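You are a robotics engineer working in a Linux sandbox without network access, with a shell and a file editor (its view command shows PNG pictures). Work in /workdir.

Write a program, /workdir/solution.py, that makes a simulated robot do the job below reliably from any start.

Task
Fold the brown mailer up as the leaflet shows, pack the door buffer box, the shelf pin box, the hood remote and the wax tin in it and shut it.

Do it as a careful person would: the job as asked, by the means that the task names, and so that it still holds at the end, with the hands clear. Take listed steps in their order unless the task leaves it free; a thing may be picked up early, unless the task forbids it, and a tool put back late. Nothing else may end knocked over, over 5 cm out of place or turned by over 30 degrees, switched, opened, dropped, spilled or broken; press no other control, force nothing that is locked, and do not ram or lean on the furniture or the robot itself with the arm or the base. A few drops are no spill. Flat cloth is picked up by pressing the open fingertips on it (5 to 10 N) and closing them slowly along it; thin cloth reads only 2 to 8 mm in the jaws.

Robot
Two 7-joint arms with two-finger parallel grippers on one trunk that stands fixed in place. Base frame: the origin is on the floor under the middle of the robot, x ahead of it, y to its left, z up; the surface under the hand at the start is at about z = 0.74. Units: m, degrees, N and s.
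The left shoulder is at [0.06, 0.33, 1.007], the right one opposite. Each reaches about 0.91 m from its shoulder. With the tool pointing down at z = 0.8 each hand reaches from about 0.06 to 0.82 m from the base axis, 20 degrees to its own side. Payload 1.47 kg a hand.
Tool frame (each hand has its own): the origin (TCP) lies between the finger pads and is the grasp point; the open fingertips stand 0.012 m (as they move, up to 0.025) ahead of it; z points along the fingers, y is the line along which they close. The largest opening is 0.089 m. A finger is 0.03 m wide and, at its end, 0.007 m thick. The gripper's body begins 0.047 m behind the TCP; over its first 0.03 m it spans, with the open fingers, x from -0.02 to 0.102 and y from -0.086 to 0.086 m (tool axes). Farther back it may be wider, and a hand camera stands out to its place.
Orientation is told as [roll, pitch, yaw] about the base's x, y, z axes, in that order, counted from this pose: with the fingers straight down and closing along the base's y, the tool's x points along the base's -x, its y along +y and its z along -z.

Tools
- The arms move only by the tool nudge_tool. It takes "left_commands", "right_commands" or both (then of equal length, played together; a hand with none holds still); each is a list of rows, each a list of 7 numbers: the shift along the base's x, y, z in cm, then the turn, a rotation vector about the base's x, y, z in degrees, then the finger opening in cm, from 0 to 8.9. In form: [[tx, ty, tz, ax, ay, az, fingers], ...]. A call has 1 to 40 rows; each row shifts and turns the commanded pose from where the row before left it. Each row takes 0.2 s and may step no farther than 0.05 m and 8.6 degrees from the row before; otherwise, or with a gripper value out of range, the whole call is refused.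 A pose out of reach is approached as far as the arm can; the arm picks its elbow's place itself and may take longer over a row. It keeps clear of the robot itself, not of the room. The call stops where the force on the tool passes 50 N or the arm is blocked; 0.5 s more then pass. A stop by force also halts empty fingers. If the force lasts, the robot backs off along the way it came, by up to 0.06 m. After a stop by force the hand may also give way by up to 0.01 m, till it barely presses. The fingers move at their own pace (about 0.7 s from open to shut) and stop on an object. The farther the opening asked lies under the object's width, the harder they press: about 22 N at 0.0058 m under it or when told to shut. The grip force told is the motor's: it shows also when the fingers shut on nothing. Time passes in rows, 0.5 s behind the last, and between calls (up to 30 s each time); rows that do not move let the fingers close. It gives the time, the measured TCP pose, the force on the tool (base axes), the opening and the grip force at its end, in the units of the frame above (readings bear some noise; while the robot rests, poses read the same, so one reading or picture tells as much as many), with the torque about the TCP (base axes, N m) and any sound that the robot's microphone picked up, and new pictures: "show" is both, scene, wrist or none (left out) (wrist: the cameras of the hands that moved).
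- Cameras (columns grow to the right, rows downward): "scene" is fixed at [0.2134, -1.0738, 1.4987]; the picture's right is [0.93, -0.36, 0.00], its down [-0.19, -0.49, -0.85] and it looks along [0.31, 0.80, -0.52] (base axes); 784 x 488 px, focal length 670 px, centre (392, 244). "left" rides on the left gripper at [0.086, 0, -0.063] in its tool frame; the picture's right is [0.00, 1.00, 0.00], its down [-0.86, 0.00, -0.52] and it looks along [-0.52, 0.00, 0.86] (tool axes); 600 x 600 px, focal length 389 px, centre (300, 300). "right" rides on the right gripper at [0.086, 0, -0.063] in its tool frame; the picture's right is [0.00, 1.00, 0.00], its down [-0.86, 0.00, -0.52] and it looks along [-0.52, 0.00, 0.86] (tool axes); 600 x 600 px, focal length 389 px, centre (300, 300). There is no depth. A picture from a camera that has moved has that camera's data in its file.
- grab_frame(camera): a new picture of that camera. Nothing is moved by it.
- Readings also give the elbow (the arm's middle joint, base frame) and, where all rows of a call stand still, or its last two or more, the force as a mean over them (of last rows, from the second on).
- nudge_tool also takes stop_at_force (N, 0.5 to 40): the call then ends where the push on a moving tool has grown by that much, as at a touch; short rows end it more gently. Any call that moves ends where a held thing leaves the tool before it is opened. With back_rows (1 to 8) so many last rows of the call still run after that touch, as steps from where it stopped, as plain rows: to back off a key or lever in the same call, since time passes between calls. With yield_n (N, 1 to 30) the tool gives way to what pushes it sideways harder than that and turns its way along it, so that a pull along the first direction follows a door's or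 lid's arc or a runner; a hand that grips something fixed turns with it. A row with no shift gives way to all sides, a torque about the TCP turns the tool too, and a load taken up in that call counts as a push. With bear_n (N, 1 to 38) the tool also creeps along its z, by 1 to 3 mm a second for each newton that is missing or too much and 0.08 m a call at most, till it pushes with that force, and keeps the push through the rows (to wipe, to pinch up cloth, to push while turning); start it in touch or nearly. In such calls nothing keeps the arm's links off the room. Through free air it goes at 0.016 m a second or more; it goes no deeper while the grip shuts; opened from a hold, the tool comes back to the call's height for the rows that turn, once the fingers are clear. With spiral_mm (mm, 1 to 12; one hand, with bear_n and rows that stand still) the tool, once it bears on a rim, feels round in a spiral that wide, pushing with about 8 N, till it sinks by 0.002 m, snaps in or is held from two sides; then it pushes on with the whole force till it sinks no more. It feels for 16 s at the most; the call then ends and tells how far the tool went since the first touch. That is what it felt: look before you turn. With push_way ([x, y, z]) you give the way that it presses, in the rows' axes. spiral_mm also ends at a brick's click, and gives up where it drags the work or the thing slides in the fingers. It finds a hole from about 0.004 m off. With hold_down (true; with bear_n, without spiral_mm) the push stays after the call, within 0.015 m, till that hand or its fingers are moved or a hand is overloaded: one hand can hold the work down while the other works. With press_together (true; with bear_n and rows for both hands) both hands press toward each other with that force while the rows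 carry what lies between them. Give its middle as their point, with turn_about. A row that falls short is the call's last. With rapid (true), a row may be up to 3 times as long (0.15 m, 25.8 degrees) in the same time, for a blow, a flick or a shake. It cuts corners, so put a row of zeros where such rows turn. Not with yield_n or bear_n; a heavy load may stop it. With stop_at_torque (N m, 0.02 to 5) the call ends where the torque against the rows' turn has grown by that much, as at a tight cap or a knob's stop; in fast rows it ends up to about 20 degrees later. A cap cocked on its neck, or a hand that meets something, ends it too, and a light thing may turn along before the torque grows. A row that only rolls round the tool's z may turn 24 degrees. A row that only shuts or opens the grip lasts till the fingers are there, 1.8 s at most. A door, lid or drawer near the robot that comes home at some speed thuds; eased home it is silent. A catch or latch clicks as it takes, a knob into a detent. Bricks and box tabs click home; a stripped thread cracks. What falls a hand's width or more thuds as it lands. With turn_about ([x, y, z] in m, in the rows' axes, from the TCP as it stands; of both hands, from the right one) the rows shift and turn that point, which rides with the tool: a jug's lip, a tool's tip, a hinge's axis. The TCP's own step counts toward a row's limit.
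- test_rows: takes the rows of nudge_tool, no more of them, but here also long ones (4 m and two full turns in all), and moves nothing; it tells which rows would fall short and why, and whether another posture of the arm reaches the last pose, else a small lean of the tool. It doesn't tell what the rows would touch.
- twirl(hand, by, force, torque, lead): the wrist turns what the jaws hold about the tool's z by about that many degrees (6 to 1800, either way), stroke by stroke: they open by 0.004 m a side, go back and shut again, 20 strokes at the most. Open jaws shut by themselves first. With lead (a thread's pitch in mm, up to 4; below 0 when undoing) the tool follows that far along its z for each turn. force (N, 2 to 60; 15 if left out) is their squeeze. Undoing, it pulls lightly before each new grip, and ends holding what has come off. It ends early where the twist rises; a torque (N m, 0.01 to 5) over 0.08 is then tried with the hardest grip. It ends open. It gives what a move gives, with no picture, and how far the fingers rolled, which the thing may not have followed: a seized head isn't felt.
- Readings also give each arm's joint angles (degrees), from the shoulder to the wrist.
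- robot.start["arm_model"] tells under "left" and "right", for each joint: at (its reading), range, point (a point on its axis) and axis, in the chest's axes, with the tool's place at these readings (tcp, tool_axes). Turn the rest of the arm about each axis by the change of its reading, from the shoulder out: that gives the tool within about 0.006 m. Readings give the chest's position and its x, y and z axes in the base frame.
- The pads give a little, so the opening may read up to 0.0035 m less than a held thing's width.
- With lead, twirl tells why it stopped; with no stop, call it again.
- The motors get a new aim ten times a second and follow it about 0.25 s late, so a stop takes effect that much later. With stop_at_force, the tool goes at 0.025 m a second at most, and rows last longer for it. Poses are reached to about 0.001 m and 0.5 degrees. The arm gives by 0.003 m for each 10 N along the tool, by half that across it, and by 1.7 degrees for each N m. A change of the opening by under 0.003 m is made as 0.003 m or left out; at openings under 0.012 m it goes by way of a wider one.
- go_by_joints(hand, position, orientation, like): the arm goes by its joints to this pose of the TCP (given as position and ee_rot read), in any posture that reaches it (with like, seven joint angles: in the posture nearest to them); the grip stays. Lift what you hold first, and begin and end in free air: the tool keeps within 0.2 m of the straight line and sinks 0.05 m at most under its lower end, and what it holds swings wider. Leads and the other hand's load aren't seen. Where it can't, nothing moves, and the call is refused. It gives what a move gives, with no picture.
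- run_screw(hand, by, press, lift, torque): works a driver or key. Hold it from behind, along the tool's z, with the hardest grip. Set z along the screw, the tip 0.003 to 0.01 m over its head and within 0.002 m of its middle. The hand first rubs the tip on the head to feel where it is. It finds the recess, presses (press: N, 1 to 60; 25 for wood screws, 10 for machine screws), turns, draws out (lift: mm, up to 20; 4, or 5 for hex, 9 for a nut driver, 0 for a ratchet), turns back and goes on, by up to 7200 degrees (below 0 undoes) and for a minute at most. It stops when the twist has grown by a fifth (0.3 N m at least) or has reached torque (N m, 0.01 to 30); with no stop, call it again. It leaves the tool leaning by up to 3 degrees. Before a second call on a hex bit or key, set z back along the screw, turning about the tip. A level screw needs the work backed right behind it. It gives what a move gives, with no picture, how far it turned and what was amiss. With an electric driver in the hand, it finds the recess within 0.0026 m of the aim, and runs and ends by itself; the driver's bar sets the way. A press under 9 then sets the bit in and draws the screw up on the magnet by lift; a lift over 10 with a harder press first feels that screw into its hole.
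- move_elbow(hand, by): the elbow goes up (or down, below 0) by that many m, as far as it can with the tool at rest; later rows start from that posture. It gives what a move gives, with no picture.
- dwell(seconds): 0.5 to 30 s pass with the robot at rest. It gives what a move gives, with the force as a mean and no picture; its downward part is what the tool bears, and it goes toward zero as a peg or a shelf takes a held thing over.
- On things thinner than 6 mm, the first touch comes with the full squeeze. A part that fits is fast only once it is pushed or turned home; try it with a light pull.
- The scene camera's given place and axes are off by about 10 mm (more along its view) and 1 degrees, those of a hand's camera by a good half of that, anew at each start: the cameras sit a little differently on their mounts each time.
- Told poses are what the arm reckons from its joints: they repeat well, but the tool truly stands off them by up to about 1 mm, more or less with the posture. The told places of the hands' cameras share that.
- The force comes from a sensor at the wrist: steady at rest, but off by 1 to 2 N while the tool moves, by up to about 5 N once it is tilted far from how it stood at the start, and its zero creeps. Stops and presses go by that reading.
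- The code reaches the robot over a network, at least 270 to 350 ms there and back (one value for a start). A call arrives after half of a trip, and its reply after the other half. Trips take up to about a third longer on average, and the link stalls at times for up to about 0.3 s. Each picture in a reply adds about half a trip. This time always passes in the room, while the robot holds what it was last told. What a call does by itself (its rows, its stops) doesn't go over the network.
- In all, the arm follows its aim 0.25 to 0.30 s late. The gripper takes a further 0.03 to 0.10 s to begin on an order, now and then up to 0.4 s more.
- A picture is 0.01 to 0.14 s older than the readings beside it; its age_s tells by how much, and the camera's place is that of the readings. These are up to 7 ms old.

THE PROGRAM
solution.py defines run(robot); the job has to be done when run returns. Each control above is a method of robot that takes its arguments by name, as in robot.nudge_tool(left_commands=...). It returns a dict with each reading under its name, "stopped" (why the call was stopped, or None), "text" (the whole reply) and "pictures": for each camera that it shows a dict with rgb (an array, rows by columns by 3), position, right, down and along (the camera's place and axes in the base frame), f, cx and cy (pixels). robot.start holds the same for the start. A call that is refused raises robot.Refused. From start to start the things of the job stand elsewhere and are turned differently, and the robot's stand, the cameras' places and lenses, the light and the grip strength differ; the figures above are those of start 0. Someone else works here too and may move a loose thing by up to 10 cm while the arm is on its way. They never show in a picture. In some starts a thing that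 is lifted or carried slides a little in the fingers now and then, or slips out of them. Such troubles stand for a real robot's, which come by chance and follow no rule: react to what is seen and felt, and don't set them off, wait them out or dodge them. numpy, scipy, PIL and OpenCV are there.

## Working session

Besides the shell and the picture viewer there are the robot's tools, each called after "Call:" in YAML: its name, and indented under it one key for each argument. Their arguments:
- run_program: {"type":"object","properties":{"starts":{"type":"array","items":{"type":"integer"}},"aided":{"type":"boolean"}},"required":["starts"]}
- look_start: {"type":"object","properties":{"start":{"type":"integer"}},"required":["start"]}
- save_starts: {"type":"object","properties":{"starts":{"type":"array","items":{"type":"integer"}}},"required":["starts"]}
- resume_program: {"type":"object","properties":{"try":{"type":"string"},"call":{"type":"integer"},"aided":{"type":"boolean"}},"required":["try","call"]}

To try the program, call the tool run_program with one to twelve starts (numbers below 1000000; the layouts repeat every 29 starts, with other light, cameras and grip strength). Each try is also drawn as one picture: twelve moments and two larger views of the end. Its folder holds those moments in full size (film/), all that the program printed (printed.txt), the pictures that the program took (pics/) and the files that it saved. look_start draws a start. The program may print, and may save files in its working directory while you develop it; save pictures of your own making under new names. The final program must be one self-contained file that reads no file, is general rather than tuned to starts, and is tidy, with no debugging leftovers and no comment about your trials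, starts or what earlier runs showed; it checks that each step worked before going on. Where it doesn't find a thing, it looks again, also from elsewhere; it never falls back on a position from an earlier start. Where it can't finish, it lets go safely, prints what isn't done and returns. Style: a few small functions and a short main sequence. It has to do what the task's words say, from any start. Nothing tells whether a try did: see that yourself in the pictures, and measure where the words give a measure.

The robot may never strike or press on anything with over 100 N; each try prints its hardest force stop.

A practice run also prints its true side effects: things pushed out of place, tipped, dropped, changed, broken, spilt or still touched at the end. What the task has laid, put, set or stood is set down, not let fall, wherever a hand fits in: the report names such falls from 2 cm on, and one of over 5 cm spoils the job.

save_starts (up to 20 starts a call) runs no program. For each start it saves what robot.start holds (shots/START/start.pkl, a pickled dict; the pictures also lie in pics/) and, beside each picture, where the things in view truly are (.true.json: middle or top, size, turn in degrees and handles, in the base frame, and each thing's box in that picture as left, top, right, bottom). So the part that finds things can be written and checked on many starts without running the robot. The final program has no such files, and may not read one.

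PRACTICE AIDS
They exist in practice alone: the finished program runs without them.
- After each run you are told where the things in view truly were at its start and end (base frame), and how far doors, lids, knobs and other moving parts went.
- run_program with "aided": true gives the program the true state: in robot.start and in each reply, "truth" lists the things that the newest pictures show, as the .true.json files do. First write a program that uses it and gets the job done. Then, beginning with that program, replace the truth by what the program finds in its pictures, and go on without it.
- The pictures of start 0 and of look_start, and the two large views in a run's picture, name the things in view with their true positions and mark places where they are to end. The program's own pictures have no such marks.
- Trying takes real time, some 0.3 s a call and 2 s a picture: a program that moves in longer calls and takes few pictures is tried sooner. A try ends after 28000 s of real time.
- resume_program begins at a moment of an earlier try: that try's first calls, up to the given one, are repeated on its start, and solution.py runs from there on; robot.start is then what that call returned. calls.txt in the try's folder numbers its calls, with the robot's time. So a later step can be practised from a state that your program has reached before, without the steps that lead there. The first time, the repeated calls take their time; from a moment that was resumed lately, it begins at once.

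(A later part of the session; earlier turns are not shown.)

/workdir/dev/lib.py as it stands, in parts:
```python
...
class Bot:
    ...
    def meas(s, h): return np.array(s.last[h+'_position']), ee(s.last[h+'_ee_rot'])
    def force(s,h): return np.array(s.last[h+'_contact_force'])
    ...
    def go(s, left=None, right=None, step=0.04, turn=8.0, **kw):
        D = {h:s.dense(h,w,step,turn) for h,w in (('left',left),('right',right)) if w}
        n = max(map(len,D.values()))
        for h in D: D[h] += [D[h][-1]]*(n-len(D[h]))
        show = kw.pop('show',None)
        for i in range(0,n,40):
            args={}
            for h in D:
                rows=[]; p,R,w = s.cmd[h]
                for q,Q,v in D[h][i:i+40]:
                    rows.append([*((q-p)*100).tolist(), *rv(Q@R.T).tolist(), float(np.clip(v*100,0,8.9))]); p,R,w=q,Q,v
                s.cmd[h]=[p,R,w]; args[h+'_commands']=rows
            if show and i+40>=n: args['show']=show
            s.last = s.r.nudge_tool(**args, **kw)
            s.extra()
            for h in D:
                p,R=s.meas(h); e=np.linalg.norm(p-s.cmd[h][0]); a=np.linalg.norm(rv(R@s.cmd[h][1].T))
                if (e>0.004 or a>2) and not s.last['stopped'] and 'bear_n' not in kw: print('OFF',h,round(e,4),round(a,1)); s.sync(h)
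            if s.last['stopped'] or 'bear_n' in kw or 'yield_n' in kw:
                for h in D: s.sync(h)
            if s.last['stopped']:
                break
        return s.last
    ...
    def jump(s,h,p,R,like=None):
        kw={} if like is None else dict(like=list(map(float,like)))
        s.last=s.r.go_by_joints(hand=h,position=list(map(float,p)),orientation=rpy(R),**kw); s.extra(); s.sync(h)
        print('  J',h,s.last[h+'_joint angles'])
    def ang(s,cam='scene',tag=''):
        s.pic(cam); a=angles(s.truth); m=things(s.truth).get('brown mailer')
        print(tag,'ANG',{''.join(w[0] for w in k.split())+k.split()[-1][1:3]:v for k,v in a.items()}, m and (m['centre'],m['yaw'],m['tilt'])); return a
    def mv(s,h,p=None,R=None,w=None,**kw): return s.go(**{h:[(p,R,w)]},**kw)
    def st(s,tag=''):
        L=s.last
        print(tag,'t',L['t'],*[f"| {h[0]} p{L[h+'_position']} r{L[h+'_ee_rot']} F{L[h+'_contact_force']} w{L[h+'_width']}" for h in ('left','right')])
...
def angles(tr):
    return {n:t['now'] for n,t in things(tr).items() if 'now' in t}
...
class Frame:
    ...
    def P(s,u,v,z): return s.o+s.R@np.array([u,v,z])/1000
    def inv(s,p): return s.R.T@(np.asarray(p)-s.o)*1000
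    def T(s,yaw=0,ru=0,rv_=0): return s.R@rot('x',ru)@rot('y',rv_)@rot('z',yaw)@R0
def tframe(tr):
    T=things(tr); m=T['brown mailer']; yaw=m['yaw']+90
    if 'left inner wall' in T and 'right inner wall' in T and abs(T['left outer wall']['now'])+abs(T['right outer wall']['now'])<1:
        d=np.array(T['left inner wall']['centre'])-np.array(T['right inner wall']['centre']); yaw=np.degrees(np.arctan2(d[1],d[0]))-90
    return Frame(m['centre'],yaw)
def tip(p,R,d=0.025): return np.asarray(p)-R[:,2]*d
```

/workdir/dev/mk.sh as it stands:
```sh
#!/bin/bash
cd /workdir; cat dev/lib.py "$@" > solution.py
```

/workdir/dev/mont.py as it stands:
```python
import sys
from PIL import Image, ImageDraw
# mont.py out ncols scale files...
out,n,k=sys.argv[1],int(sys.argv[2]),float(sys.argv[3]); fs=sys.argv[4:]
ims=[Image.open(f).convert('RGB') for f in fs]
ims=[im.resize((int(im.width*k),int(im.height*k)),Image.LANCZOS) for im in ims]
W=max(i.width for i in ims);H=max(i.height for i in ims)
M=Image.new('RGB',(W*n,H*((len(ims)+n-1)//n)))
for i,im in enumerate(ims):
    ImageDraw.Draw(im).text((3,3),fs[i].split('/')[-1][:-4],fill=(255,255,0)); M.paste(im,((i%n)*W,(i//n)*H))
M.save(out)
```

Call:
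resume_program:
  try: "runs/005_start9"
  call: 11
  aided: true

```text
start 9: the program ran to its end; ended at 78 s after 42 calls; force stops 0; side effects: wb box is still touched; picture: runs/008_start9/film.png
truly, at the start (base frame, m): brown mailer middle [0.575, 0.005, 0.741], turned -93.0 degrees; door buffer box middle [0.558, -0.285, 0.748], turned -85.0 degrees; brown mailer inside top [0.579, 0.005, 0.743], turned -93.0 degrees; shelf pin box middle [0.52, 0.307, 0.749], turned -121.0 degrees; hood remote middle [0.719, -0.296, 0.748], turned -163.0 degrees; wax tin middle [0.716, 0.243, 0.749], turned 23.0 degrees; brown mailer right front ear middle [0.479, -0.111, 0.741], turned to -0.0 degrees (shut 90.0, open 0.0); brown mailer right inner wall middle [0.564, -0.194, 0.741], turned to 0.0 degrees (shut 90.0, open 0.0); brown mailer right wall top middle [0.566, -0.16, 0.741], turned to 0.0 degrees (shut 90.0, open 0.0); brown mailer left front ear middle [0.493, 0.131, 0.741], turned to -0.0 degrees (shut 90.0, open 0.0); brown mailer right outer wall middle [0.568, -0.125, 0.741], turned to -0.0 degrees (shut 90.0, open 0.0); brown mailer left inner wall middle [0.587, 0.204, 0.741], turned to 0.0 degrees (shut 90.0, open 0.0); brown mailer left wall top middle [0.585, 0.169, 0.741], turned to 0.0 degrees (shut 90.0, open 0.0); brown mailer left outer wall middle [0.583, 0.135, 0.741], turned to -0.0 degrees (shut 90.0, open 0.0); brown mailer right back ear middle [0.657, -0.121, 0.741], turned to 0.0 degrees (shut 90.0, open 0.0); brown mailer front wall middle [0.485, 0.01, 0.741], turned to 0.0 degrees (shut 90.0, open 0.0)
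truly, at the end (base frame, m): brown mailer middle [0.586, 0.005, 0.741], turned -92.0 degrees; door buffer box middle [0.558, -0.285, 0.748], turned -85.0 degrees; brown mailer inside top [0.59, 0.005, 0.743], turned -92.0 degrees; shelf pin box middle [0.52, 0.307, 0.749], turned -121.0 degrees; hood remote middle [0.719, -0.296, 0.748], turned -163.0 degrees; brown mailer front wall middle [0.496, 0.007, 0.742], turned to 0.0 degrees (shut 90.0, open 0.0); brown mailer left outer wall middle [0.59, 0.135, 0.742], turned to 0.0 degrees (shut 90.0, open 0.0); brown mailer left wall top middle [0.591, 0.169, 0.742], turned to -0.0 degrees (shut 90.0, open 0.0); brown mailer left back ear middle [0.679, 0.123, 0.742], turned to 0.0 degrees (shut 90.0, open 0.0); brown mailer right front ear middle [0.494, -0.114, 0.742], turned to 0.0 degrees (shut 90.0, open 0.0); brown mailer left front ear middle [0.501, 0.128, 0.742], turned to 0.0 degrees (shut 90.0, open 0.0); brown mailer back wall middle [0.677, 0.002, 0.742], turned to 0.0 degrees (shut 90.0, open 0.0); brown mailer right outer wall middle [0.582, -0.125, 0.742], turned to 0.0 degrees (shut 90.0, open 0.0); brown mailer left lid wing middle [0.77, 0.11, 0.742], turned to 0.0 degrees (shut 90.0, open 0.0); brown mailer right wall top middle [0.581, -0.16, 0.742], turned to 0.0 degrees (shut 90.0, open 0.0); brown mailer lid middle [0.766, -0.001, 0.742], turned to -0.0 degrees (shut 90.0, open 0.0)
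truly, parts that move: brown mailer right front ear turns from 90 (shut) to 0 (open) degrees: -0 at the start, -0 to -0 on the way, 0 at the end; brown mailer right inner wall turns from 90 (shut) to 0 (open) degrees: 0 at the start, 0 to 0 on the way, 0 at the end; brown mailer right wall top turns from 90 (shut) to 0 (open) degrees: 0 at the start, 0 to 0 on the way, 0 at the end; brown mailer left front ear turns from 90 (shut) to 0 (open) degrees: -0 at the start, -0 to -0 on the way, 0 at the end; brown mailer right outer wall turns from 90 (shut) to 0 (open) degrees: -0 at the start, -0 to -0 on the way, 0 at the end; brown mailer left inner wall turns from 90 (shut) to 0 (open) degrees: 0 at the start, 0 to 0 on the way, -0 at the end; brown mailer left wall top turns from 90 (shut) to 0 (open) degrees: 0 at the start, 0 to 0 on the way, -0 at the end; brown mailer left outer wall turns from 90 (shut) to 0 (open) degrees: -0 at the start, -0 to -0 on the way, 0 at the end
  > stopped in row 7 (right hand): the force on the tool changed
table [-126.8  -29.9    0.9] [-0.   0.1  0. ] 0.0499
-124.0 [-124.5  -30.2    0.9] [-1.   0.2  2. ] 0.0504
-122.5 [-122.6  -30.4    0.8] [-1.7 -0.3  2.6] 0.0504
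-121.0 [-121.4  -30.5    0.8] [-1.6  0.   2.8] 0.0504
-119.5 [-120.9  -30.4    0.6] [-4.6 -1.7  3.8] 0.0513
-118.0 [-119.8  -30.6    0.8] [-4.1 -1.1  1.8] 0.0508
-116.5 [-118.6  -30.6    0.6] [-4.7 -1.2  2.1] 0.0513
-115.0 [-116.8  -30.4    0.6] [-5.3 -1.4  2.6] 0.0513
-113.5 [-115.4  -30.7    0.5] [-5.9 -1.2  2.7] 0.0513
-112.0 [-114.1  -30.7    0.6] [-6.7 -1.3  3.3] 0.0517
-110.5 [-113.5  -30.9    0.4] [-6.9 -1.4  3.4] 0.0517
2 [-113.   -30.8    0.7] [-5.1 -1.6 -0.4] 0.0513
4 [-112.5  -30.6    2.6] [-5.4 -1.2 -0.7] 0.0513
6 [-112.4  -30.8    4.4] [-5.2 -1.3 -1.1] 0.0513
10 [-111.7  -31.     8.6] [-4.5 -1.  -1.5] 0.0508
15 [-108.3  -29.9   16. ] [0. 0. 0.] 0.0499
 ANG {'fwal': 0.0, 'lowal': 0.0, 'lwtop': -0.0, 'lbear': 0.0, 'rfear': 0.0, 'lfear': 0.0, 'bwal': 0.0, 'liwal': -0.0, 'rowal': 0.0, 'rwtop': 0.0, 'llwin': 0.0} ([0.584, 0.005, 0.741], -92.0, 0)
  > stopped in row 9 (right hand): the force on the tool changed
table [-127.3  -30.5   -0.8] [-0.1 -0.1  0.5] 0.0
-124.0 [-123.2  -29.6   -0.6] [-1.2 -0.4  2.2] 0.0
-122.5 [-122.2  -29.5   -0.8] [-1.8 -0.5  3.1] 0.0
-121.0 [-120.5  -29.4   -0.7] [-1.9  0.4  3.2] 0.0
-119.5 [-118.8  -29.4   -0.8] [-1.7  0.7  3.2] 0.0
-118.0 [-117.3  -29.5   -0.8] [-2.1 -0.2  3.7] 0.0
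-116.5 [-116.1  -29.4   -0.6] [-2.2 -0.2  3.8] 0.0
-115.0 [-115.   -29.4   -0.9] [-2.8 -0.8  3.9] 0.0
-113.5 [-114.5  -29.4   -0.9] [-4.7 -0.8  4.2] 0.0
-112.0 [-114.2  -29.3   -0.7] [-7.2 -1.5  5.8] 0.0
-110.5 [-113.1  -29.4   -0.8] [-8.3 -1.8  6.3] 0.0
2 [-113.1  -29.4   -0.8] [-6.  -0.4  1.6] 0.0
4 [-113.   -29.8    0.3] [-5.  -0.1 -0.6] 0.0
6 [-112.6  -29.9    2.5] [-4.7 -0.1 -1. ] 0.0
OFF right 0.0041 0.6
10 [-112.1  -30.1    6. ] [-4.6 -1.4 -1.3] 0.0
OFF right 0.0051 0.6
15 [-105.   -29.1   18.2] [ 0.1 -0.2  0.1] 0.0
 ANG {'fwal': 0.0, 'lowal': 0.0, 'lwtop': -0.0, 'lbear': 0.0, 'rfear': 0.0, 'lfear': 0.0, 'bwal': 0.0, 'liwal': -0.0, 'rowal': 0.0, 'llwin': 0.0, 'rwtop': 0.0} ([0.586, 0.005, 0.741], -92.0, 0)
```

```bash
cd /workdir; cat $(ls -d runs/* | tail -1)/printed.txt | head -24
```

```text
  > stopped in row 7 (right hand): the force on the tool changed
table [-126.8  -29.9    0.9] [-0.   0.1  0. ] 0.0499
-124.0 [-124.5  -30.2    0.9] [-1.   0.2  2. ] 0.0504
-122.5 [-122.6  -30.4    0.8] [-1.7 -0.3  2.6] 0.0504
-121.0 [-121.4  -30.5    0.8] [-1.6  0.   2.8] 0.0504
-119.5 [-120.9  -30.4    0.6] [-4.6 -1.7  3.8] 0.0513
-118.0 [-119.8  -30.6    0.8] [-4.1 -1.1  1.8] 0.0508
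-116.5 [-118.6  -30.6    0.6] [-4.7 -1.2  2.1] 0.0513
-115.0 [-116.8  -30.4    0.6] [-5.3 -1.4  2.6] 0.0513
-113.5 [-115.4  -30.7    0.5] [-5.9 -1.2  2.7] 0.0513
-112.0 [-114.1  -30.7    0.6] [-6.7 -1.3  3.3] 0.0517
-110.5 [-113.5  -30.9    0.4] [-6.9 -1.4  3.4] 0.0517
2 [-113.   -30.8    0.7] [-5.1 -1.6 -0.4] 0.0513
4 [-112.5  -30.6    2.6] [-5.4 -1.2 -0.7] 0.0513
6 [-112.4  -30.8    4.4] [-5.2 -1.3 -1.1] 0.0513
10 [-111.7  -31.     8.6] [-4.5 -1.  -1.5] 0.0508
15 [-108.3  -29.9   16. ] [0. 0. 0.] 0.0499
 ANG {'fwal': 0.0, 'lowal': 0.0, 'lwtop': -0.0, 'lbear': 0.0, 'rfear': 0.0, 'lfear': 0.0, 'bwal': 0.0, 'liwal': -0.0, 'rowal': 0.0, 'rwtop': 0.0, 'llwin': 0.0} ([0.584, 0.005, 0.741], -92.0, 0)
  > stopped in row 9 (right hand): the force on the tool changed
table [-127.3  -30.5   -0.8] [-0.1 -0.1  0.5] 0.0
-124.0 [-123.2  -29.6   -0.6] [-1.2 -0.4  2.2] 0.0
-122.5 [-122.2  -29.5   -0.8] [-1.8 -0.5  3.1] 0.0
-121.0 [-120.5  -29.4   -0.7] [-1.9  0.4  3.2] 0.0
-119.5 [-118.8  -29.4   -0.8] [-1.7  0.7  3.2] 0.0
```

```bash
cd /workdir; cat > dev/e3.py <<'E'
def run(robot):
    b=Bot(robot); F=Frame([0.576,0.005],-3.3)
    b.mv('right',F.P(-135,-50,60))
    b.mv('left',F.P(10,70,60)); b.mv('left',F.P(20,40,60),None,0.0); b.mv('left',F.P(20,40,30))
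    b.mv('left',F.P(20,40,20),stop_at_force=3,step=0.002)
    b.go(left=[(None,None,None)]*8,bear_n=25,hold_down=True)
    R=F.T(90,0,-5); sy=-np.sign((F.R.T@R)[0,1]); w=0.03; off=[0,sy*w/2,0.024]; v=-50
    def loc(t=''): print(t,F.inv(b.meas('right')[0]+R@np.array(off)).round(1),(F.R.T@b.force('right')).round(1),b.last['right_width'],F.inv(b.meas('left')[0]).round(1),(F.R.T@b.force('left')).round(1))
    def at(u,z): return F.P(u,v,z)-R@np.array(off)
    b.mv('right',at(-127,20),R,w); b.go(right=[(None,None,None)]*3)
    b.mv('right',at(-127,6))
    b.mv('right',at(-127,-6),stop_at_force=3,step=0.001); loc('table')
    z0=F.inv(b.meas('right')[0]+R@np.array(off))[2]-0.2
    for u in np.arange(-121,-110,1.5):
        b.mv('right',at(u,z0)); loc(u)
        if (F.R.T@b.force('right'))[0]<-7.5: break
    for a in (4,8,12,16,20,25,30,40,50,60):
        r=np.radians(a); L=62
        b.mv('right',at(u+L*(1-np.cos(r))+a/15,z0+L*np.sin(r)*0.93),step=0.003); loc(a)
        if a in (12,30,60): b.ang('right')
E
dev/mk.sh dev/e3.py
```

```text
(no output)
```

Call:
resume_program:
  try: "runs/005_start9"
  call: 11
  aided: true

```text
start 9: the program ran to its end; ended at 67 s after 31 calls; force stops 0; side effects: wb box is still touched; picture: runs/009_start9/film.png
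truly, at the start (base frame, m): brown mailer middle [0.575, 0.005, 0.741], turned -93.0 degrees; door buffer box middle [0.558, -0.285, 0.748], turned -85.0 degrees; brown mailer inside top [0.579, 0.005, 0.743], turned -93.0 degrees; shelf pin box middle [0.52, 0.307, 0.749], turned -121.0 degrees; hood remote middle [0.719, -0.296, 0.748], turned -163.0 degrees; wax tin middle [0.716, 0.243, 0.749], turned 23.0 degrees; brown mailer right front ear middle [0.479, -0.111, 0.741], turned to -0.0 degrees (shut 90.0, open 0.0); brown mailer right inner wall middle [0.564, -0.194, 0.741], turned to 0.0 degrees (shut 90.0, open 0.0); brown mailer right wall top middle [0.566, -0.16, 0.741], turned to 0.0 degrees (shut 90.0, open 0.0); brown mailer left front ear middle [0.493, 0.131, 0.741], turned to -0.0 degrees (shut 90.0, open 0.0); brown mailer right outer wall middle [0.568, -0.125, 0.741], turned to -0.0 degrees (shut 90.0, open 0.0); brown mailer left inner wall middle [0.587, 0.204, 0.741], turned to 0.0 degrees (shut 90.0, open 0.0); brown mailer left wall top middle [0.585, 0.169, 0.741], turned to 0.0 degrees (shut 90.0, open 0.0); brown mailer left outer wall middle [0.583, 0.135, 0.741], turned to -0.0 degrees (shut 90.0, open 0.0); brown mailer right back ear middle [0.657, -0.121, 0.741], turned to 0.0 degrees (shut 90.0, open 0.0); brown mailer front wall middle [0.485, 0.01, 0.741], turned to 0.0 degrees (shut 90.0, open 0.0)
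truly, at the end (base frame, m): brown mailer middle [0.584, 0.002, 0.741], turned -92.0 degrees; door buffer box middle [0.558, -0.285, 0.748], turned -85.0 degrees; brown mailer inside top [0.588, 0.002, 0.743], turned -92.0 degrees; shelf pin box middle [0.52, 0.307, 0.749], turned -121.0 degrees; hood remote middle [0.719, -0.296, 0.748], turned -163.0 degrees; brown mailer back wall middle [0.675, -0.001, 0.741], turned to 0.0 degrees (shut 90.0, open 0.0); brown mailer front wall middle [0.494, 0.006, 0.742], turned to 0.2 degrees (shut 90.0, open 0.0); brown mailer left outer wall middle [0.589, 0.132, 0.742], turned to 0.0 degrees (shut 90.0, open 0.0); brown mailer right front ear middle [0.49, -0.115, 0.742], turned to 0.0 degrees (shut 90.0, open 0.0); brown mailer left back ear middle [0.678, 0.12, 0.742], turned to 0.0 degrees (shut 90.0, open 0.0); brown mailer left wall top middle [0.591, 0.167, 0.742], turned to -0.0 degrees (shut 90.0, open 0.0); brown mailer right outer wall middle [0.579, -0.128, 0.742], turned to 0.0 degrees (shut 90.0, open 0.0); brown mailer left front ear middle [0.5, 0.127, 0.742], turned to 0.0 degrees (shut 90.0, open 0.0); brown mailer right wall top middle [0.578, -0.163, 0.742], turned to -0.0 degrees (shut 90.0, open 0.0); brown mailer left inner wall middle [0.592, 0.201, 0.742], turned to -0.0 degrees (shut 90.0, open 0.0); brown mailer lid middle [0.764, -0.005, 0.741], turned to -0.0 degrees (shut 90.0, open 0.0)
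truly, parts that move: brown mailer right front ear turns from 90 (shut) to 0 (open) degrees: -0 at the start, -0 to -0 on the way, 0 at the end; brown mailer right inner wall turns from 90 (shut) to 0 (open) degrees: 0 at the start, 0 to 0 on the way, 0 at the end; brown mailer right wall top turns from 90 (shut) to 0 (open) degrees: 0 at the start, 0 to 0 on the way, -0 at the end; brown mailer left front ear turns from 90 (shut) to 0 (open) degrees: -0 at the start, -0 to -0 on the way, 0 at the end; brown mailer right outer wall turns from 90 (shut) to 0 (open) degrees: -0 at the start, -0 to -0 on the way, 0 at the end; brown mailer left inner wall turns from 90 (shut) to 0 (open) degrees: 0 at the start, 0 to 0 on the way, -0 at the end; brown mailer left wall top turns from 90 (shut) to 0 (open) degrees: 0 at the start, 0 to 0 on the way, -0 at the end; brown mailer left outer wall turns from 90 (shut) to 0 (open) degrees: -0 at the start, -0 to -0 on the way, 0 at the end
OFF left 0.0069 0.2
  > stopped in row 3 (left hand): the force on the tool changed 
  > stopped in row 7 (right hand): the force on the tool changed
table [-127.3  -50.1    1.6] [-0.1  0.5  0.1] 0.0299 [22.8 38.6 26.7] [-8.   3.2 24.2]
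-121.0 [-120.1  -50.2    1.3] [-0.1 -0.2  1.1] 0.0299 [22.8 38.6 26.7] [-8.   3.3 24.4]
-119.5 [-120.   -49.9    1.2] [-1.6 -0.2  2.7] 0.0304 [22.8 38.6 26.7] [-7.8  3.3 24.1]
-118.0 [-118.6  -49.9    1.1] [-2.7  0.3  2.3] 0.0304 [22.9 38.6 26.7] [-7.4  3.  23.9]
-116.5 [-117.3  -49.9    1.3] [-4.2 -0.8  1.6] 0.0312 [23.7 38.2 27. ] [-4.5  2.1 17.8]
-115.0 [-115.9  -50.1    1.1] [-4.7 -1.   1.8] 0.0308 [24.8 38.  26.8] [-6.5  2.6 24.3]
-113.5 [-114.8  -50.3    1.2] [-5.7 -0.8  2.3] 0.0312 [25.1 38.  26.8] [-5.4  2.3 23.6]
-112.0 [-114.   -50.5    1.2] [-6.3 -1.8  2.5] 0.0308 [25.9 38.2 26.8] [-3.4  1.9 22.8]
-110.5 [-112.6  -50.6    1.3] [-7.4 -1.8  2.9] 0.0312 [26.3 38.2 26.8] [-3.8  1.9 24.2]
  > stopped in row 2 (right hand): the held thing left the tool; the commanded pose is now the measured one
4 [-112.5  -50.4    3. ] [-1.3  0.  -0.1] 0.0299 [26.7 38.  26.7] [-1.7  1.6 23.5]
8 [-111.6  -50.5    7.6] [-5.6 -1.6 -1.3] 0.0312 [26.7 38.  26.7] [-1.7  1.6 23.4]
12 [-107.4  -50.2   13.5] [ 0.2 -0.1  0. ] 0.0299 [27.  37.9 26.7] [-1.2  1.5 23.4]
 ANG {'fwal': 0.2, 'rfear': 0.0, 'bwal': -0.0, 'lowal': 0.0, 'lbear': 0.0, 'lwtop': -0.0, 'lfear': 0.0, 'rowal': 0.0, 'rwtop': -0.0, 'liwal': -0.0, 'lid': 0.0} ([0.584, 0.002, 0.741], -92.0, 0)
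16 [-105.9  -50.8   17.6] [-0.   0.1  0. ] 0.0299 [27.  37.9 26.6] [-3.2  2.1 25.5]
20 [-104.   -50.2   21.5] [-0.   0.1  0.1] 0.0299 [27.  37.9 26.6] [-3.1  2.1 25.4]
25 [-102.7  -50.1   25.2] [ 0.  -0.1  0.2] 0.0299 [27.1 37.9 26.6] [-2.8  2.  25.3]
30 [-99.1 -49.9  29. ] [ 0.  -0.2 -0.2] 0.0299 [27.1 37.9 26.6] [-3.2  2.2 25.5]
 ANG {'fwal': 0.2, 'bwal': 0.0, 'rfear': 0.0, 'lowal': 0.0, 'lbear': 0.0, 'lwtop': -0.0, 'rowal': 0.0, 'lfear': 0.0, 'rwtop': -0.0, 'liwal': -0.0, 'lid': -0.0} ([0.584, 0.002, 0.741], -92.0, 0)
40 [-92.5 -49.8  37.9] [ 0.  -0.1  0.1] 0.0299 [27.1 37.9 26.6] [-2.9  2.1 25.4]
50 [-83.9 -50.   45.4] [-0.1 -0.1  0.1] 0.0299 [27.1 37.9 26.6] [-3.   2.1 25.3]
60 [-75.  -49.9  50.8] [0. 0. 0.] 0.0299 [27.1 37.9 26.6] [-2.8  2.  25.3]
 ANG {'bwal': 0.0, 'fwal': 0.2, 'lowal': 0.0, 'rfear': 0.0, 'lbear': 0.0, 'lwtop': -0.0, 'rowal': 0.0, 'lfear': 0.0, 'rwtop': -0.0, 'liwal': -0.0, 'lid': -0.0} ([0.584, 0.002, 0.741], -92.0, 0)
```

```bash
cd /workdir; cat $(ls -d runs/* | tail -1)/printed.txt | head -14
```

```text
OFF left 0.0069 0.2
  > stopped in row 3 (left hand): the force on the tool changed 
  > stopped in row 7 (right hand): the force on the tool changed
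table [-127.3  -50.1    1.6] [-0.1  0.5  0.1] 0.0299 [22.8 38.6 26.7] [-8.   3.2 24.2]
-121.0 [-120.1  -50.2    1.3] [-0.1 -0.2  1.1] 0.0299 [22.8 38.6 26.7] [-8.   3.3 24.4]
-119.5 [-120.   -49.9    1.2] [-1.6 -0.2  2.7] 0.0304 [22.8 38.6 26.7] [-7.8  3.3 24.1]
-118.0 [-118.6  -49.9    1.1] [-2.7  0.3  2.3] 0.0304 [22.9 38.6 26.7] [-7.4  3.  23.9]
-116.5 [-117.3  -49.9    1.3] [-4.2 -0.8  1.6] 0.0312 [23.7 38.2 27. ] [-4.5  2.1 17.8]
-115.0 [-115.9  -50.1    1.1] [-4.7 -1.   1.8] 0.0308 [24.8 38.  26.8] [-6.5  2.6 24.3]
-113.5 [-114.8  -50.3    1.2] [-5.7 -0.8  2.3] 0.0312 [25.1 38.  26.8] [-5.4  2.3 23.6]
-112.0 [-114.   -50.5    1.2] [-6.3 -1.8  2.5] 0.0308 [25.9 38.2 26.8] [-3.4  1.9 22.8]
-110.5 [-112.6  -50.6    1.3] [-7.4 -1.8  2.9] 0.0312 [26.3 38.2 26.8] [-3.8  1.9 24.2]
  > stopped in row 2 (right hand): the held thing left the tool; the commanded pose is now the measured one
4 [-112.5  -50.4    3. ] [-1.3  0.  -0.1] 0.0299 [26.7 38.  26.7] [-1.7  1.6 23.5]
```

```bash
cd /workdir
cat > dev/e3.py <<'E'
def run(robot):
    b=Bot(robot); F=Frame([0.576,0.005],-3.3)
    b.mv('right',F.P(-135,-50,60))
    b.mv('left',F.P(10,70,60)); b.mv('left',F.P(0,30,60),None,0.0); b.mv('left',F.P(0,30,30))
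    b.mv('left',F.P(0,30,20),stop_at_force=3,step=0.002)
    b.go(left=[(None,None,None)]*8,bear_n=28,hold_down=True)
    def trial(R,w,off,v=-50,N=13):
        def loc(t=''): print(t,F.inv(b.meas('right')[0]+R@np.array(off)).round(1),(F.R.T@b.force('right')).round(1),b.last['right_width'],F.inv(b.meas('left')[0]).round(1),(F.R.T@b.force('left')).round(1))
        def at(u,z): return F.P(u,v,z)-R@np.array(off)
        b.mv('right',at(-127,20),R,w); b.go(right=[(None,None,None)]*3)
        b.mv('right',at(-127,6))
        b.mv('right',at(-127,-6),stop_at_force=3,step=0.001); loc('table')
        z0=F.inv(b.meas('right')[0]+R@np.array(off))[2]-0.2
        for u in np.arange(-118,-95,3):
            b.mv('right',at(u,z0),step=0.001); 
            if (F.R.T@b.force('right'))[0]<-N: break
        loc(u)
        for a in (6,12,18,25,35,45,60):
            r=np.radians(a); L=62
            b.mv('right',at(u+L*(1-np.cos(r)),z0+L*np.sin(r)*0.97),step=0.003); loc(a)
            if np.linalg.norm(b.force('right'))<0.6: return False
            if a in (12,25,45,60): b.ang('right')
        return True
    R=F.T(90,0,0); sy=-np.sign((F.R.T@R)[0,1])
    if trial(F.T(90,0,-3),0.03,[0,sy*0.015,0.024]): return
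    if trial(F.T(90,0,15),0.0,[0,-sy*0.006,0.024]): return
E
dev/mk.sh dev/e3.py
```

```text
(no output)
```

Call:
resume_program:
  try: "runs/005_start9"
  call: 11
  aided: true

```text
start 9: the program ran to its end; ended at 120 s after 48 calls; force stops 0; side effects: wb box is still touched; wb box front is still touched; picture: runs/010_start9/film.png
truly, at the start (base frame, m): brown mailer middle [0.575, 0.005, 0.741], turned -93.0 degrees; door buffer box middle [0.558, -0.285, 0.748], turned -85.0 degrees; brown mailer inside top [0.579, 0.005, 0.743], turned -93.0 degrees; shelf pin box middle [0.52, 0.307, 0.749], turned -121.0 degrees; hood remote middle [0.719, -0.296, 0.748], turned -163.0 degrees; wax tin middle [0.716, 0.243, 0.749], turned 23.0 degrees; brown mailer right front ear middle [0.479, -0.111, 0.741], turned to -0.0 degrees (shut 90.0, open 0.0); brown mailer right inner wall middle [0.564, -0.194, 0.741], turned to 0.0 degrees (shut 90.0, open 0.0); brown mailer right wall top middle [0.566, -0.16, 0.741], turned to 0.0 degrees (shut 90.0, open 0.0); brown mailer left front ear middle [0.493, 0.131, 0.741], turned to -0.0 degrees (shut 90.0, open 0.0); brown mailer right outer wall middle [0.568, -0.125, 0.741], turned to -0.0 degrees (shut 90.0, open 0.0); brown mailer left inner wall middle [0.587, 0.204, 0.741], turned to 0.0 degrees (shut 90.0, open 0.0); brown mailer left wall top middle [0.585, 0.169, 0.741], turned to 0.0 degrees (shut 90.0, open 0.0); brown mailer left outer wall middle [0.583, 0.135, 0.741], turned to -0.0 degrees (shut 90.0, open 0.0); brown mailer right back ear middle [0.657, -0.121, 0.741], turned to 0.0 degrees (shut 90.0, open 0.0); brown mailer front wall middle [0.485, 0.01, 0.741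], turned to 0.0 degrees (shut 90.0, open 0.0)
truly, at the end (base frame, m): brown mailer middle [0.579, 0.003, 0.741], turned -93.0 degrees; door buffer box middle [0.558, -0.285, 0.748], turned -85.0 degrees; brown mailer inside top [0.583, 0.003, 0.743], turned -93.0 degrees; shelf pin box middle [0.52, 0.307, 0.749], turned -121.0 degrees; hood remote middle [0.719, -0.296, 0.748], turned -163.0 degrees; brown mailer front wall middle [0.489, 0.009, 0.741], turned to -0.0 degrees (shut 90.0, open 0.0); brown mailer right front ear middle [0.483, -0.112, 0.742], turned to 0.0 degrees (shut 90.0, open 0.0); brown mailer back wall middle [0.67, -0.002, 0.742], turned to 0.0 degrees (shut 90.0, open 0.0); brown mailer left outer wall middle [0.587, 0.133, 0.742], turned to 0.0 degrees (shut 90.0, open 0.0); brown mailer left back ear middle [0.676, 0.119, 0.742], turned to 0.0 degrees (shut 90.0, open 0.0); brown mailer right outer wall middle [0.571, -0.127, 0.742], turned to 0.0 degrees (shut 90.0, open 0.0); brown mailer left front ear middle [0.497, 0.13, 0.742], turned to 0.0 degrees (shut 90.0, open 0.0); brown mailer left wall top middle [0.589, 0.168, 0.742], turned to -0.0 degrees (shut 90.0, open 0.0); brown mailer right wall top middle [0.569, -0.161, 0.742], turned to -0.0 degrees (shut 90.0, open 0.0); brown mailer left inner wall middle [0.591, 0.202, 0.742], turned to -0.0 degrees (shut 90.0, open 0.0); brown mailer right back ear middle [0.661, -0.123, 0.742], turned to 0.0 degrees (shut 90.0, open 0.0)
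truly, parts that move: brown mailer right front ear turns from 90 (shut) to 0 (open) degrees: -0 at the start, -0 to -0 on the way, 0 at the end; brown mailer right inner wall turns from 90 (shut) to 0 (open) degrees: 0 at the start, 0 to 0 on the way, 0 at the end; brown mailer right wall top turns from 90 (shut) to 0 (open) degrees: 0 at the start, 0 to 0 on the way, -0 at the end; brown mailer left front ear turns from 90 (shut) to 0 (open) degrees: -0 at the start, -0 to -0 on the way, 0 at the end; brown mailer right outer wall turns from 90 (shut) to 0 (open) degrees: -0 at the start, -0 to -0 on the way, 0 at the end; brown mailer left inner wall turns from 90 (shut) to 0 (open) degrees: 0 at the start, 0 to 0 on the way, -0 at the end; brown mailer left wall top turns from 90 (shut) to 0 (open) degrees: 0 at the start, 0 to 0 on the way, -0 at the end; brown mailer left outer wall turns from 90 (shut) to 0 (open) degrees: -0 at the start, -0 to -0 on the way, 0 at the end
0.0, 'lbear': 0.0, 'lfear': 0.0, 'rowal': 0.0, 'lwtop': -0.0, 'rwtop': -0.0, 'liwal': -0.0, 'rbear': 0.0} ([0.579, 0.003, 0.741], -93.0, 0)
OFF right 0.0251 0.0
18 [-112.7  -49.2    3.9] [-1.6  0.3  3.8] 0.0304 [ 3.8 28.4 26.6] [-7.8  3.4 26.2]
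OFF right 0.0318 0.1
25 [-112.7  -49.2    4. ] [-1.6  0.   3.6] 0.0304 [ 3.8 28.4 26.6] [-7.6  3.4 26.1]
 ANG {'fwal': -0.0, 'rfear': 0.0, 'bwal': 0.0, 'lowal': 0.0, 'lbear': 0.0, 'lfear': 0.0, 'rowal': 0.0, 'lwtop': -0.0, 'rwtop': -0.0, 'liwal': -0.0, 'rbear': 0.0} ([0.579, 0.003, 0.741], -93.0, 0)
OFF right 0.0403 0.2
35 [-110.   -50.2    4.3] [-0.1 -0.1  0.1] 0.0299 [ 3.9 28.4 26.6] [-8.2  3.1 27.7]
  > right hand out of reach, approached as far as the arm can: row 1 (row 1: the arm would meet the other arm; short by 0.011 m and 6.0 degrees)
OFF right 0.0341 18.1
  > stopped in row 8 (right hand): the force on the tool changed
table [-127.9  -50.4    0.3] [ 0.1 -0.3  0. ] 0.0 [ 3.9 28.4 26.6] [-8.   3.  27.5]
-97 [-96.5 -49.7   2.8] [-3.3  0.   5.5] 0.0 [ 4.1 28.3 26.6] [-7.3  2.9 27. ]
6 [-96.5 -49.7   2.7] [-3.3 -0.1  5.6] 0.0 [ 4.1 28.3 26.6] [-7.1  2.8 26.8]
OFF right 0.0099 0.2
12 [-96.4 -49.7   2.7] [-3.3 -0.1  5.6] 0.0 [ 4.2 28.3 26.6] [-7.3  2.7 26.9]
 ANG {'fwal': -0.0, 'rfear': 0.0, 'bwal': 0.0, 'lowal': 0.0, 'lbear': 0.0, 'rowal': 0.0, 'lfear': 0.0, 'lwtop': -0.0, 'rwtop': -0.0, 'liwal': -0.0, 'rbear': 0.0} ([0.579, 0.003, 0.741], -93.0, 0)
OFF right 0.0162 0.1
18 [-96.4 -49.7   2.7] [-3.1 -0.1  5.7] 0.0 [ 4.2 28.3 26.6] [-7.1  2.8 26.7]
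OFF right 0.0234 0.0
25 [-96.4 -49.7   2.7] [-3.2 -0.1  5.7] 0.0 [ 4.2 28.3 26.6] [-7.   2.7 26.8]
 ANG {'fwal': -0.0, 'rfear': 0.0, 'bwal': 0.0, 'lowal': 0.0, 'lbear': 0.0, 'rowal': 0.0, 'lfear': 0.0, 'lwtop': -0.0, 'rwtop': -0.0, 'liwal': -0.0, 'rbear': 0.0} ([0.579, 0.003, 0.741], -93.0, 0)
OFF right 0.0336 0.0
35 [-96.3 -49.8   2.7] [-3.   0.   5.5] 0.0 [ 4.3 28.3 26.6] [-6.9  2.8 26.7]
OFF right 0.0436 0.1
45 [-96.3 -49.8   2.7] [-3.  -0.1  5.4] 0.0 [ 4.3 28.2 26.6] [-6.9  2.8 26.8]
 ANG {'fwal': -0.0, 'rfear': 0.0, 'bwal': 0.0, 'lowal': 0.0, 'lbear': 0.0, 'rowal': 0.0, 'lfear': 0.0, 'lwtop': -0.0, 'rwtop': -0.0, 'liwal': -0.0, 'rbear': 0.0} ([0.579, 0.003, 0.741], -93.0, 0)
OFF right 0.058 0.0
60 [-96.2 -49.8   2.7] [-2.9  0.1  5.2] 0.0 [ 4.5 28.1 26.5] [-6.7  2.6 26.7]
 ANG {'fwal': -0.0, 'rfear': 0.0, 'bwal': 0.0, 'lowal': 0.0, 'lbear': 0.0, 'rowal': 0.0, 'lfear': 0.0, 'lwtop': -0.0, 'rwtop': -0.0, 'liwal': -0.0, 'rbear': 0.0} ([0.579, 0.003, 0.741], -93.0, 0)
```

```bash
cd /workdir; cat runs/010_start9/printed.txt | head -9 | cut -c1-200; ls runs/010_start9/film; python3 dev/mont.py dev/v.png 2 1 runs/010_start9/film/0[48]*.png
```

```text
OFF left 0.0069 0.2
  > stopped in row 3 (left hand): the force on the tool changed 
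  > stopped in row 7 (right hand): the force on the tool changed
table [-127.   -50.1    2.2] [-0.1 -0.   0. ] 0.0299 [ 3.6 28.3 26.7] [-9.4  4.  27.1]
OFF right 0.0045 0.2
OFF right 0.0072 0.0
OFF right 0.0101 0.0
OFF right 0.013 0.0
OFF right 0.0159 0.0
00_24s.png
01_30s.png
02_44s.png
03_49s.png
04_54s.png
05_70s.png
06_77s.png
07_90s.png
08_96s.png
09_101s.png
10_119s.png
11_120s.png
```

View /workdir/dev/v.png

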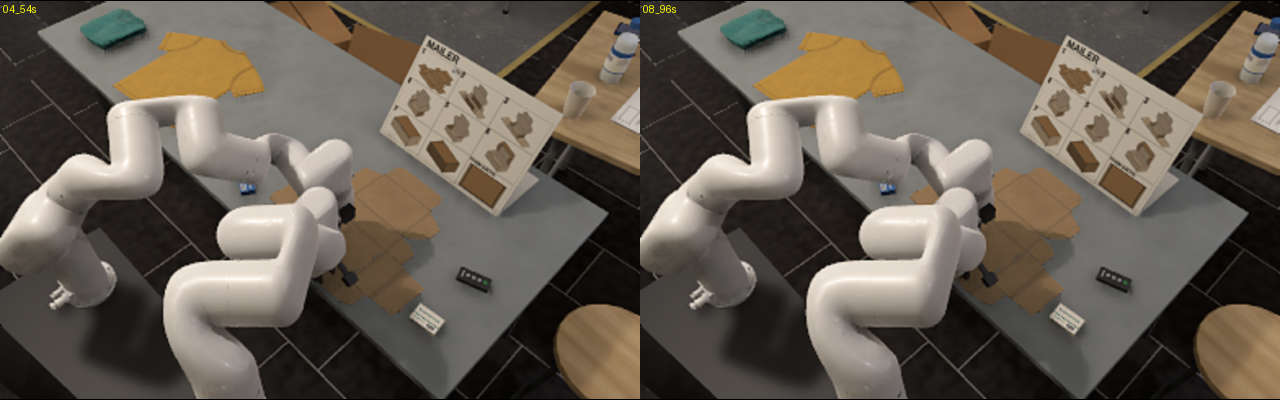

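```bash
cd /workdir
cat > dev/e2.py <<'E'
def run(robot):
    b=Bot(robot); F=tframe(robot.start['truth']); print(F.o,F.yaw)
    RL=F.T(180,-35); RR=F.T(90)
    b.go(left=[(None,None,0.0)],right=[([0.42,-0.30,1.0],None,0.03)])
    b.jump('left',tip(F.P(0,30,100),RL),RL); b.jump('right',F.P(-135,-60,120),RR)
    b.go(left=[(tip(F.P(0,20,15),RL),RL,None)],right=[(F.P(-135,-60,55),RR,None)]); b.st()
    b.mv('left',tip(F.P(0,20,-5),RL),stop_at_force=4,step=0.002); b.st('touchL')
    b.go(left=[(None,None,None)]*8,bear_n=25,hold_down=True,push_way=[0,0,-1]); b.st('hold')
    def trial(R,w,off,v=-50,N=13):
        def loc(t=''): print(t,F.inv(b.meas('right')[0]+R@np.array(off)).round(1),(F.R.T@b.force('right')).round(1),b.last['right_width'],F.inv(b.meas('left')[0]).round(1),(F.R.T@b.force('left')).round(1))
        def at(u,z): return F.P(u,v,z)-R@np.array(off)
        b.mv('right',at(-127,20),R,w); b.go(right=[(None,None,None)]*3)
        b.mv('right',at(-127,6))
        b.mv('right',at(-127,-6),stop_at_force=3,step=0.001); loc('table')
        z0=F.inv(b.meas('right')[0]+R@np.array(off))[2]-0.2
        for u in np.arange(-118,-95,3):
            b.mv('right',at(u,z0),step=0.001); 
            if (F.R.T@b.force('right'))[0]<-N: break
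        loc(u)
        for a in (6,12,18,25,35,45,60):
            r=np.radians(a); L=62
            b.mv('right',at(u+L*(1-np.cos(r)),z0+L*np.sin(r)*0.97),step=0.003); loc(a)
            if np.linalg.norm(b.force('right'))<0.6: return False
            if a in (12,25,45,60): print(angles(robot.grab_frame(camera='right')['truth']).get('front wall'))
        return True
    R=F.T(90,0,0); sy=-np.sign((F.R.T@R)[0,1])
    if trial(F.T(90,0,-3),0.03,[0,sy*0.015,0.024]): return
    if trial(F.T(90,0,15),0.0,[0,-sy*0.006,0.024]): return
E
sed -i 's/if (e>0.004 or a>2)/if (e>0.012 or a>3)/' dev/lib.py; dev/mk.sh dev/e2.py
```

```text
(no output)
```

Call:
run_program:
  starts: [9]
  aided: true

```text
start 9: the program ran to its end; ended at 60 s after 32 calls; force stops 0; side effects: wb box is still touched; picture: runs/011_start9/film.png
truly, at the start (base frame, m): brown mailer middle [0.575, 0.005, 0.741], turned -93.0 degrees; door buffer box middle [0.558, -0.285, 0.748], turned -85.0 degrees; brown mailer inside top [0.579, 0.005, 0.743], turned -93.0 degrees; shelf pin box middle [0.52, 0.307, 0.749], turned -121.0 degrees; hood remote middle [0.719, -0.296, 0.748], turned -163.0 degrees; wax tin middle [0.716, 0.243, 0.749], turned 23.0 degrees; brown mailer right front ear middle [0.479, -0.111, 0.741], turned to -0.0 degrees (shut 90.0, open 0.0); brown mailer right inner wall middle [0.564, -0.194, 0.741], turned to 0.0 degrees (shut 90.0, open 0.0); brown mailer right wall top middle [0.566, -0.16, 0.741], turned to 0.0 degrees (shut 90.0, open 0.0); brown mailer left front ear middle [0.493, 0.131, 0.741], turned to -0.0 degrees (shut 90.0, open 0.0); brown mailer right outer wall middle [0.568, -0.125, 0.741], turned to -0.0 degrees (shut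 90.0, open 0.0); brown mailer left inner wall middle [0.587, 0.204, 0.741], turned to 0.0 degrees (shut 90.0, open 0.0); brown mailer left wall top middle [0.585, 0.169, 0.741], turned to 0.0 degrees (shut 90.0, open 0.0); brown mailer left outer wall middle [0.583, 0.135, 0.741], turned to -0.0 degrees (shut 90.0, open 0.0); brown mailer right back ear middle [0.657, -0.121, 0.741], turned to 0.0 degrees (shut 90.0, open 0.0); brown mailer front wall middle [0.485, 0.01, 0.741], turned to 0.0 degrees (shut 90.0, open 0.0)
truly, at the end (base frame, m): brown mailer middle [0.579, 0.003, 0.741], turned -93.0 degrees; door buffer box middle [0.558, -0.285, 0.748], turned -85.0 degrees; brown mailer inside top [0.583, 0.003, 0.743], turned -93.0 degrees; shelf pin box middle [0.52, 0.307, 0.749], turned -121.0 degrees; hood remote middle [0.719, -0.296, 0.748], turned -163.0 degrees; wax tin middle [0.716, 0.243, 0.749], turned 23.0 degrees; brown mailer front wall middle [0.489, 0.008, 0.741], turned to 0.0 degrees (shut 90.0, open 0.0); brown mailer right front ear middle [0.483, -0.113, 0.742], turned to 0.0 degrees (shut 90.0, open 0.0); brown mailer left outer wall middle [0.587, 0.133, 0.742], turned to 0.0 degrees (shut 90.0, open 0.0); brown mailer back wall middle [0.67, -0.002, 0.741], turned to 0.0 degrees (shut 90.0, open 0.0); brown mailer left front ear middle [0.497, 0.129, 0.742], turned to 0.0 degrees (shut 90.0, open 0.0); brown mailer left back ear middle [0.675, 0.119, 0.742], turned to 0.0 degrees (shut 90.0, open 0.0); brown mailer left wall top middle [0.589, 0.168, 0.742], turned to -0.0 degrees (shut 90.0, open 0.0); brown mailer right outer wall middle [0.572, -0.127, 0.742], turned to 0.0 degrees (shut 90.0, open 0.0); brown mailer right wall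 top middle [0.57, -0.161, 0.742], turned to -0.0 degrees (shut 90.0, open 0.0); brown mailer left inner wall middle [0.591, 0.202, 0.742], turned to -0.0 degrees (shut 90.0, open 0.0)
truly, parts that move: brown mailer right front ear turns from 90 (shut) to 0 (open) degrees: -0 at the start, -0 to -0 on the way, 0 at the end; brown mailer right inner wall turns from 90 (shut) to 0 (open) degrees: 0 at the start, 0 to 0 on the way, 0 at the end; brown mailer right wall top turns from 90 (shut) to 0 (open) degrees: 0 at the start, 0 to 0 on the way, -0 at the end; brown mailer left front ear turns from 90 (shut) to 0 (open) degrees: -0 at the start, -0 to -0 on the way, 0 at the end; brown mailer right outer wall turns from 90 (shut) to 0 (open) degrees: -0 at the start, -0 to -0 on the way, 0 at the end; brown mailer left inner wall turns from 90 (shut) to 0 (open) degrees: 0 at the start, 0 to 0 on the way, -0 at the end; brown mailer left wall top turns from 90 (shut) to 0 (open) degrees: 0 at the start, 0 to 0 on the way, -0 at the end; brown mailer left outer wall turns from 90 (shut) to 0 (open) degrees: -0 at the start, -0 to -0 on the way, 0 at the end
[0.575 0.005 0.74 ] -3.3073841699164177
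  J left [26.3, 25.8, -8.8, 106.4, 51.6, 50.9, -19.7]
  J right [111.3, 44.5, -84.3, 122.0, 51.1, 64.0, 94.4]
 t 12.2 | l p[0.5763, 0.0398, 0.7749] r[34.9, 0.2, 176.9] F[-0.3, 0.0, -0.7] w0.0 | r p[0.4363, -0.047, 0.7951] r[-0.2, 0.3, 86.7] F[0.0, -0.1, 0.1] w0.0297
  > stopped in row 8 (left hand): the force on the tool changed 
touchL t 14.7 | l p[0.5767, 0.0399, 0.7654] r[34.9, 0.2, 176.9] F[0.0, 0.4, 0.6] w0.0 | r p[0.4363, -0.0469, 0.7953] r[-0.2, 0.3, 86.7] F[0.0, -0.1, 0.0] w0.0297
hold t 17.2 | l p[0.5789, 0.039, 0.7639] r[35.4, 0.6, 176.8] F[-8.9, 5.5, 24.7] w0.0 | r p[0.4359, -0.0469, 0.7956] r[-0.2, 0.3, 86.7] F[0.0, 0.0, 0.0] w0.0297
  > stopped in row 8 (right hand): the force on the tool changed
table [-127.9  -49.8    2.2] [ 0.  -0.1  0.2] 0.0297 [ 2.  34.1 23.9] [-8.9  4.9 24.5]
-97 [-97.2 -51.5   3.9] [-3.   0.5  5.1] 0.0304 [ 3.3 33.8 23.8] [-5.9  4.3 24.1]
6 [-95.8 -51.5   8.1] [-0.1 -0.1  0. ] 0.0297 [ 3.3 33.8 23.8] [-6.2  4.5 24.6]
  > stopped in row 9 (right hand): the force on the tool changed
table [-127.6  -51.2    0.2] [-0.   0.1  0.1] 0.0 [ 3.4 33.7 23.8] [-6.   4.4 24.6]
-97 [-96.7 -49.4   2.3] [-3.4  0.7  5.7] 0.0 [ 3.7 33.8 23.8] [-4.8  3.9 23.8]
6 [-95.5 -50.4   6.5] [-0.   0.1 -0.1] 0.0 [ 3.8 33.9 23.8] [-4.9  3.9 24. ]
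```

```bash
cd /workdir; cat $(ls -d runs/* | tail -1)/printed.txt | head -16 | cut -c1-200
```

```text
[0.575 0.005 0.74 ] -3.3073841699164177
  J left [26.3, 25.8, -8.8, 106.4, 51.6, 50.9, -19.7]
  J right [111.3, 44.5, -84.3, 122.0, 51.1, 64.0, 94.4]
 t 12.2 | l p[0.5763, 0.0398, 0.7749] r[34.9, 0.2, 176.9] F[-0.3, 0.0, -0.7] w0.0 | r p[0.4363, -0.047, 0.7951] r[-0.2, 0.3, 86.7] F[0.0, -0.1, 0.1] w0.0297
  > stopped in row 8 (left hand): the force on the tool changed 
touchL t 14.7 | l p[0.5767, 0.0399, 0.7654] r[34.9, 0.2, 176.9] F[0.0, 0.4, 0.6] w0.0 | r p[0.4363, -0.0469, 0.7953] r[-0.2, 0.3, 86.7] F[0.0, -0.1, 0.0] w0.0297
hold t 17.2 | l p[0.5789, 0.039, 0.7639] r[35.4, 0.6, 176.8] F[-8.9, 5.5, 24.7] w0.0 | r p[0.4359, -0.0469, 0.7956] r[-0.2, 0.3, 86.7] F[0.0, 0.0, 0.0] w0.0297
  > stopped in row 8 (right hand): the force on the tool changed
table [-127.9  -49.8    2.2] [ 0.  -0.1  0.2] 0.0297 [ 2.  34.1 23.9] [-8.9  4.9 24.5]
-97 [-97.2 -51.5   3.9] [-3.   0.5  5.1] 0.0304 [ 3.3 33.8 23.8] [-5.9  4.3 24.1]
6 [-95.8 -51.5   8.1] [-0.1 -0.1  0. ] 0.0297 [ 3.3 33.8 23.8] [-6.2  4.5 24.6]
  > stopped in row 9 (right hand): the force on the tool changed
table [-127.6  -51.2    0.2] [-0.   0.1  0.1] 0.0 [ 3.4 33.7 23.8] [-6.   4.4 24.6]
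-97 [-96.7 -49.4   2.3] [-3.4  0.7  5.7] 0.0 [ 3.7 33.8 23.8] [-4.8  3.9 23.8]
6 [-95.5 -50.4   6.5] [-0.   0.1 -0.1] 0.0 [ 3.8 33.9 23.8] [-4.9  3.9 24. ]
```

```bash
cd /workdir; cat runs/011_start9/calls.txt | head -7 | tr '\n' ';'; cat > dev/e3.py <<'E'
def run(robot):
    b=Bot(robot); F=Frame([0.579,0.003],-3.3)
    def trial(R,w,off,v=-50,N=13):
        def loc(t=''): print(t,F.inv(b.meas('right')[0]+R@np.array(off)).round(1),(F.R.T@b.force('right')).round(1),b.last['right_width'],F.inv(b.meas('left')[0]).round(1),(F.R.T@b.force('left')).round(1))
        def at(u,z): return F.P(u,v,z)-R@np.array(off)
        b.mv('right',at(-127,20),R,w); b.go(right=[(None,None,None)]*3)
        b.mv('right',at(-127,6))
        b.mv('right',at(-127,-6),stop_at_force=3,step=0.001); loc('table')
        z0=F.inv(b.meas('right')[0]+R@np.array(off))[2]-1.5
        for u in np.arange(-118,-95,3):
            b.mv('right',at(u,z0),step=0.001); loc(u)
            f=F.R.T@b.force('right')
            if f[0]+0.6*f[2]<-N+3: break
        else: return False
        for a in (6,12,18,25,35,45,60):
            r=np.radians(a); L=62
            b.mv('right',at(u+L*(1-np.cos(r)),z0+L*np.sin(r)*0.97),step=0.003); loc(a)
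            if np.linalg.norm(b.force('right'))<0.6: return False
            if a in (12,25,45,60): print(angles(robot.grab_frame(camera='right')['truth']).get('front wall'))
        return True
    R=F.T(90,0,0); sy=-np.sign((F.R.T@R)[0,1])
    if trial(F.T(90,0,-4),0.06,[0,sy*0.03,0.021]): return
    if trial(F.T(90,0,30),0.0,[0,-sy*0.006,0.024]): return
E
dev/mk.sh dev/e3.py
```

```text
1 1.4 s nudge_tool;2 4.8 s go_by_joints;3 10.7 s go_by_joints;4 12.2 s nudge_tool;5 14.7 s nudge_tool;6 17.2 s nudge_tool;7 18.3 s nudge_tool;
```

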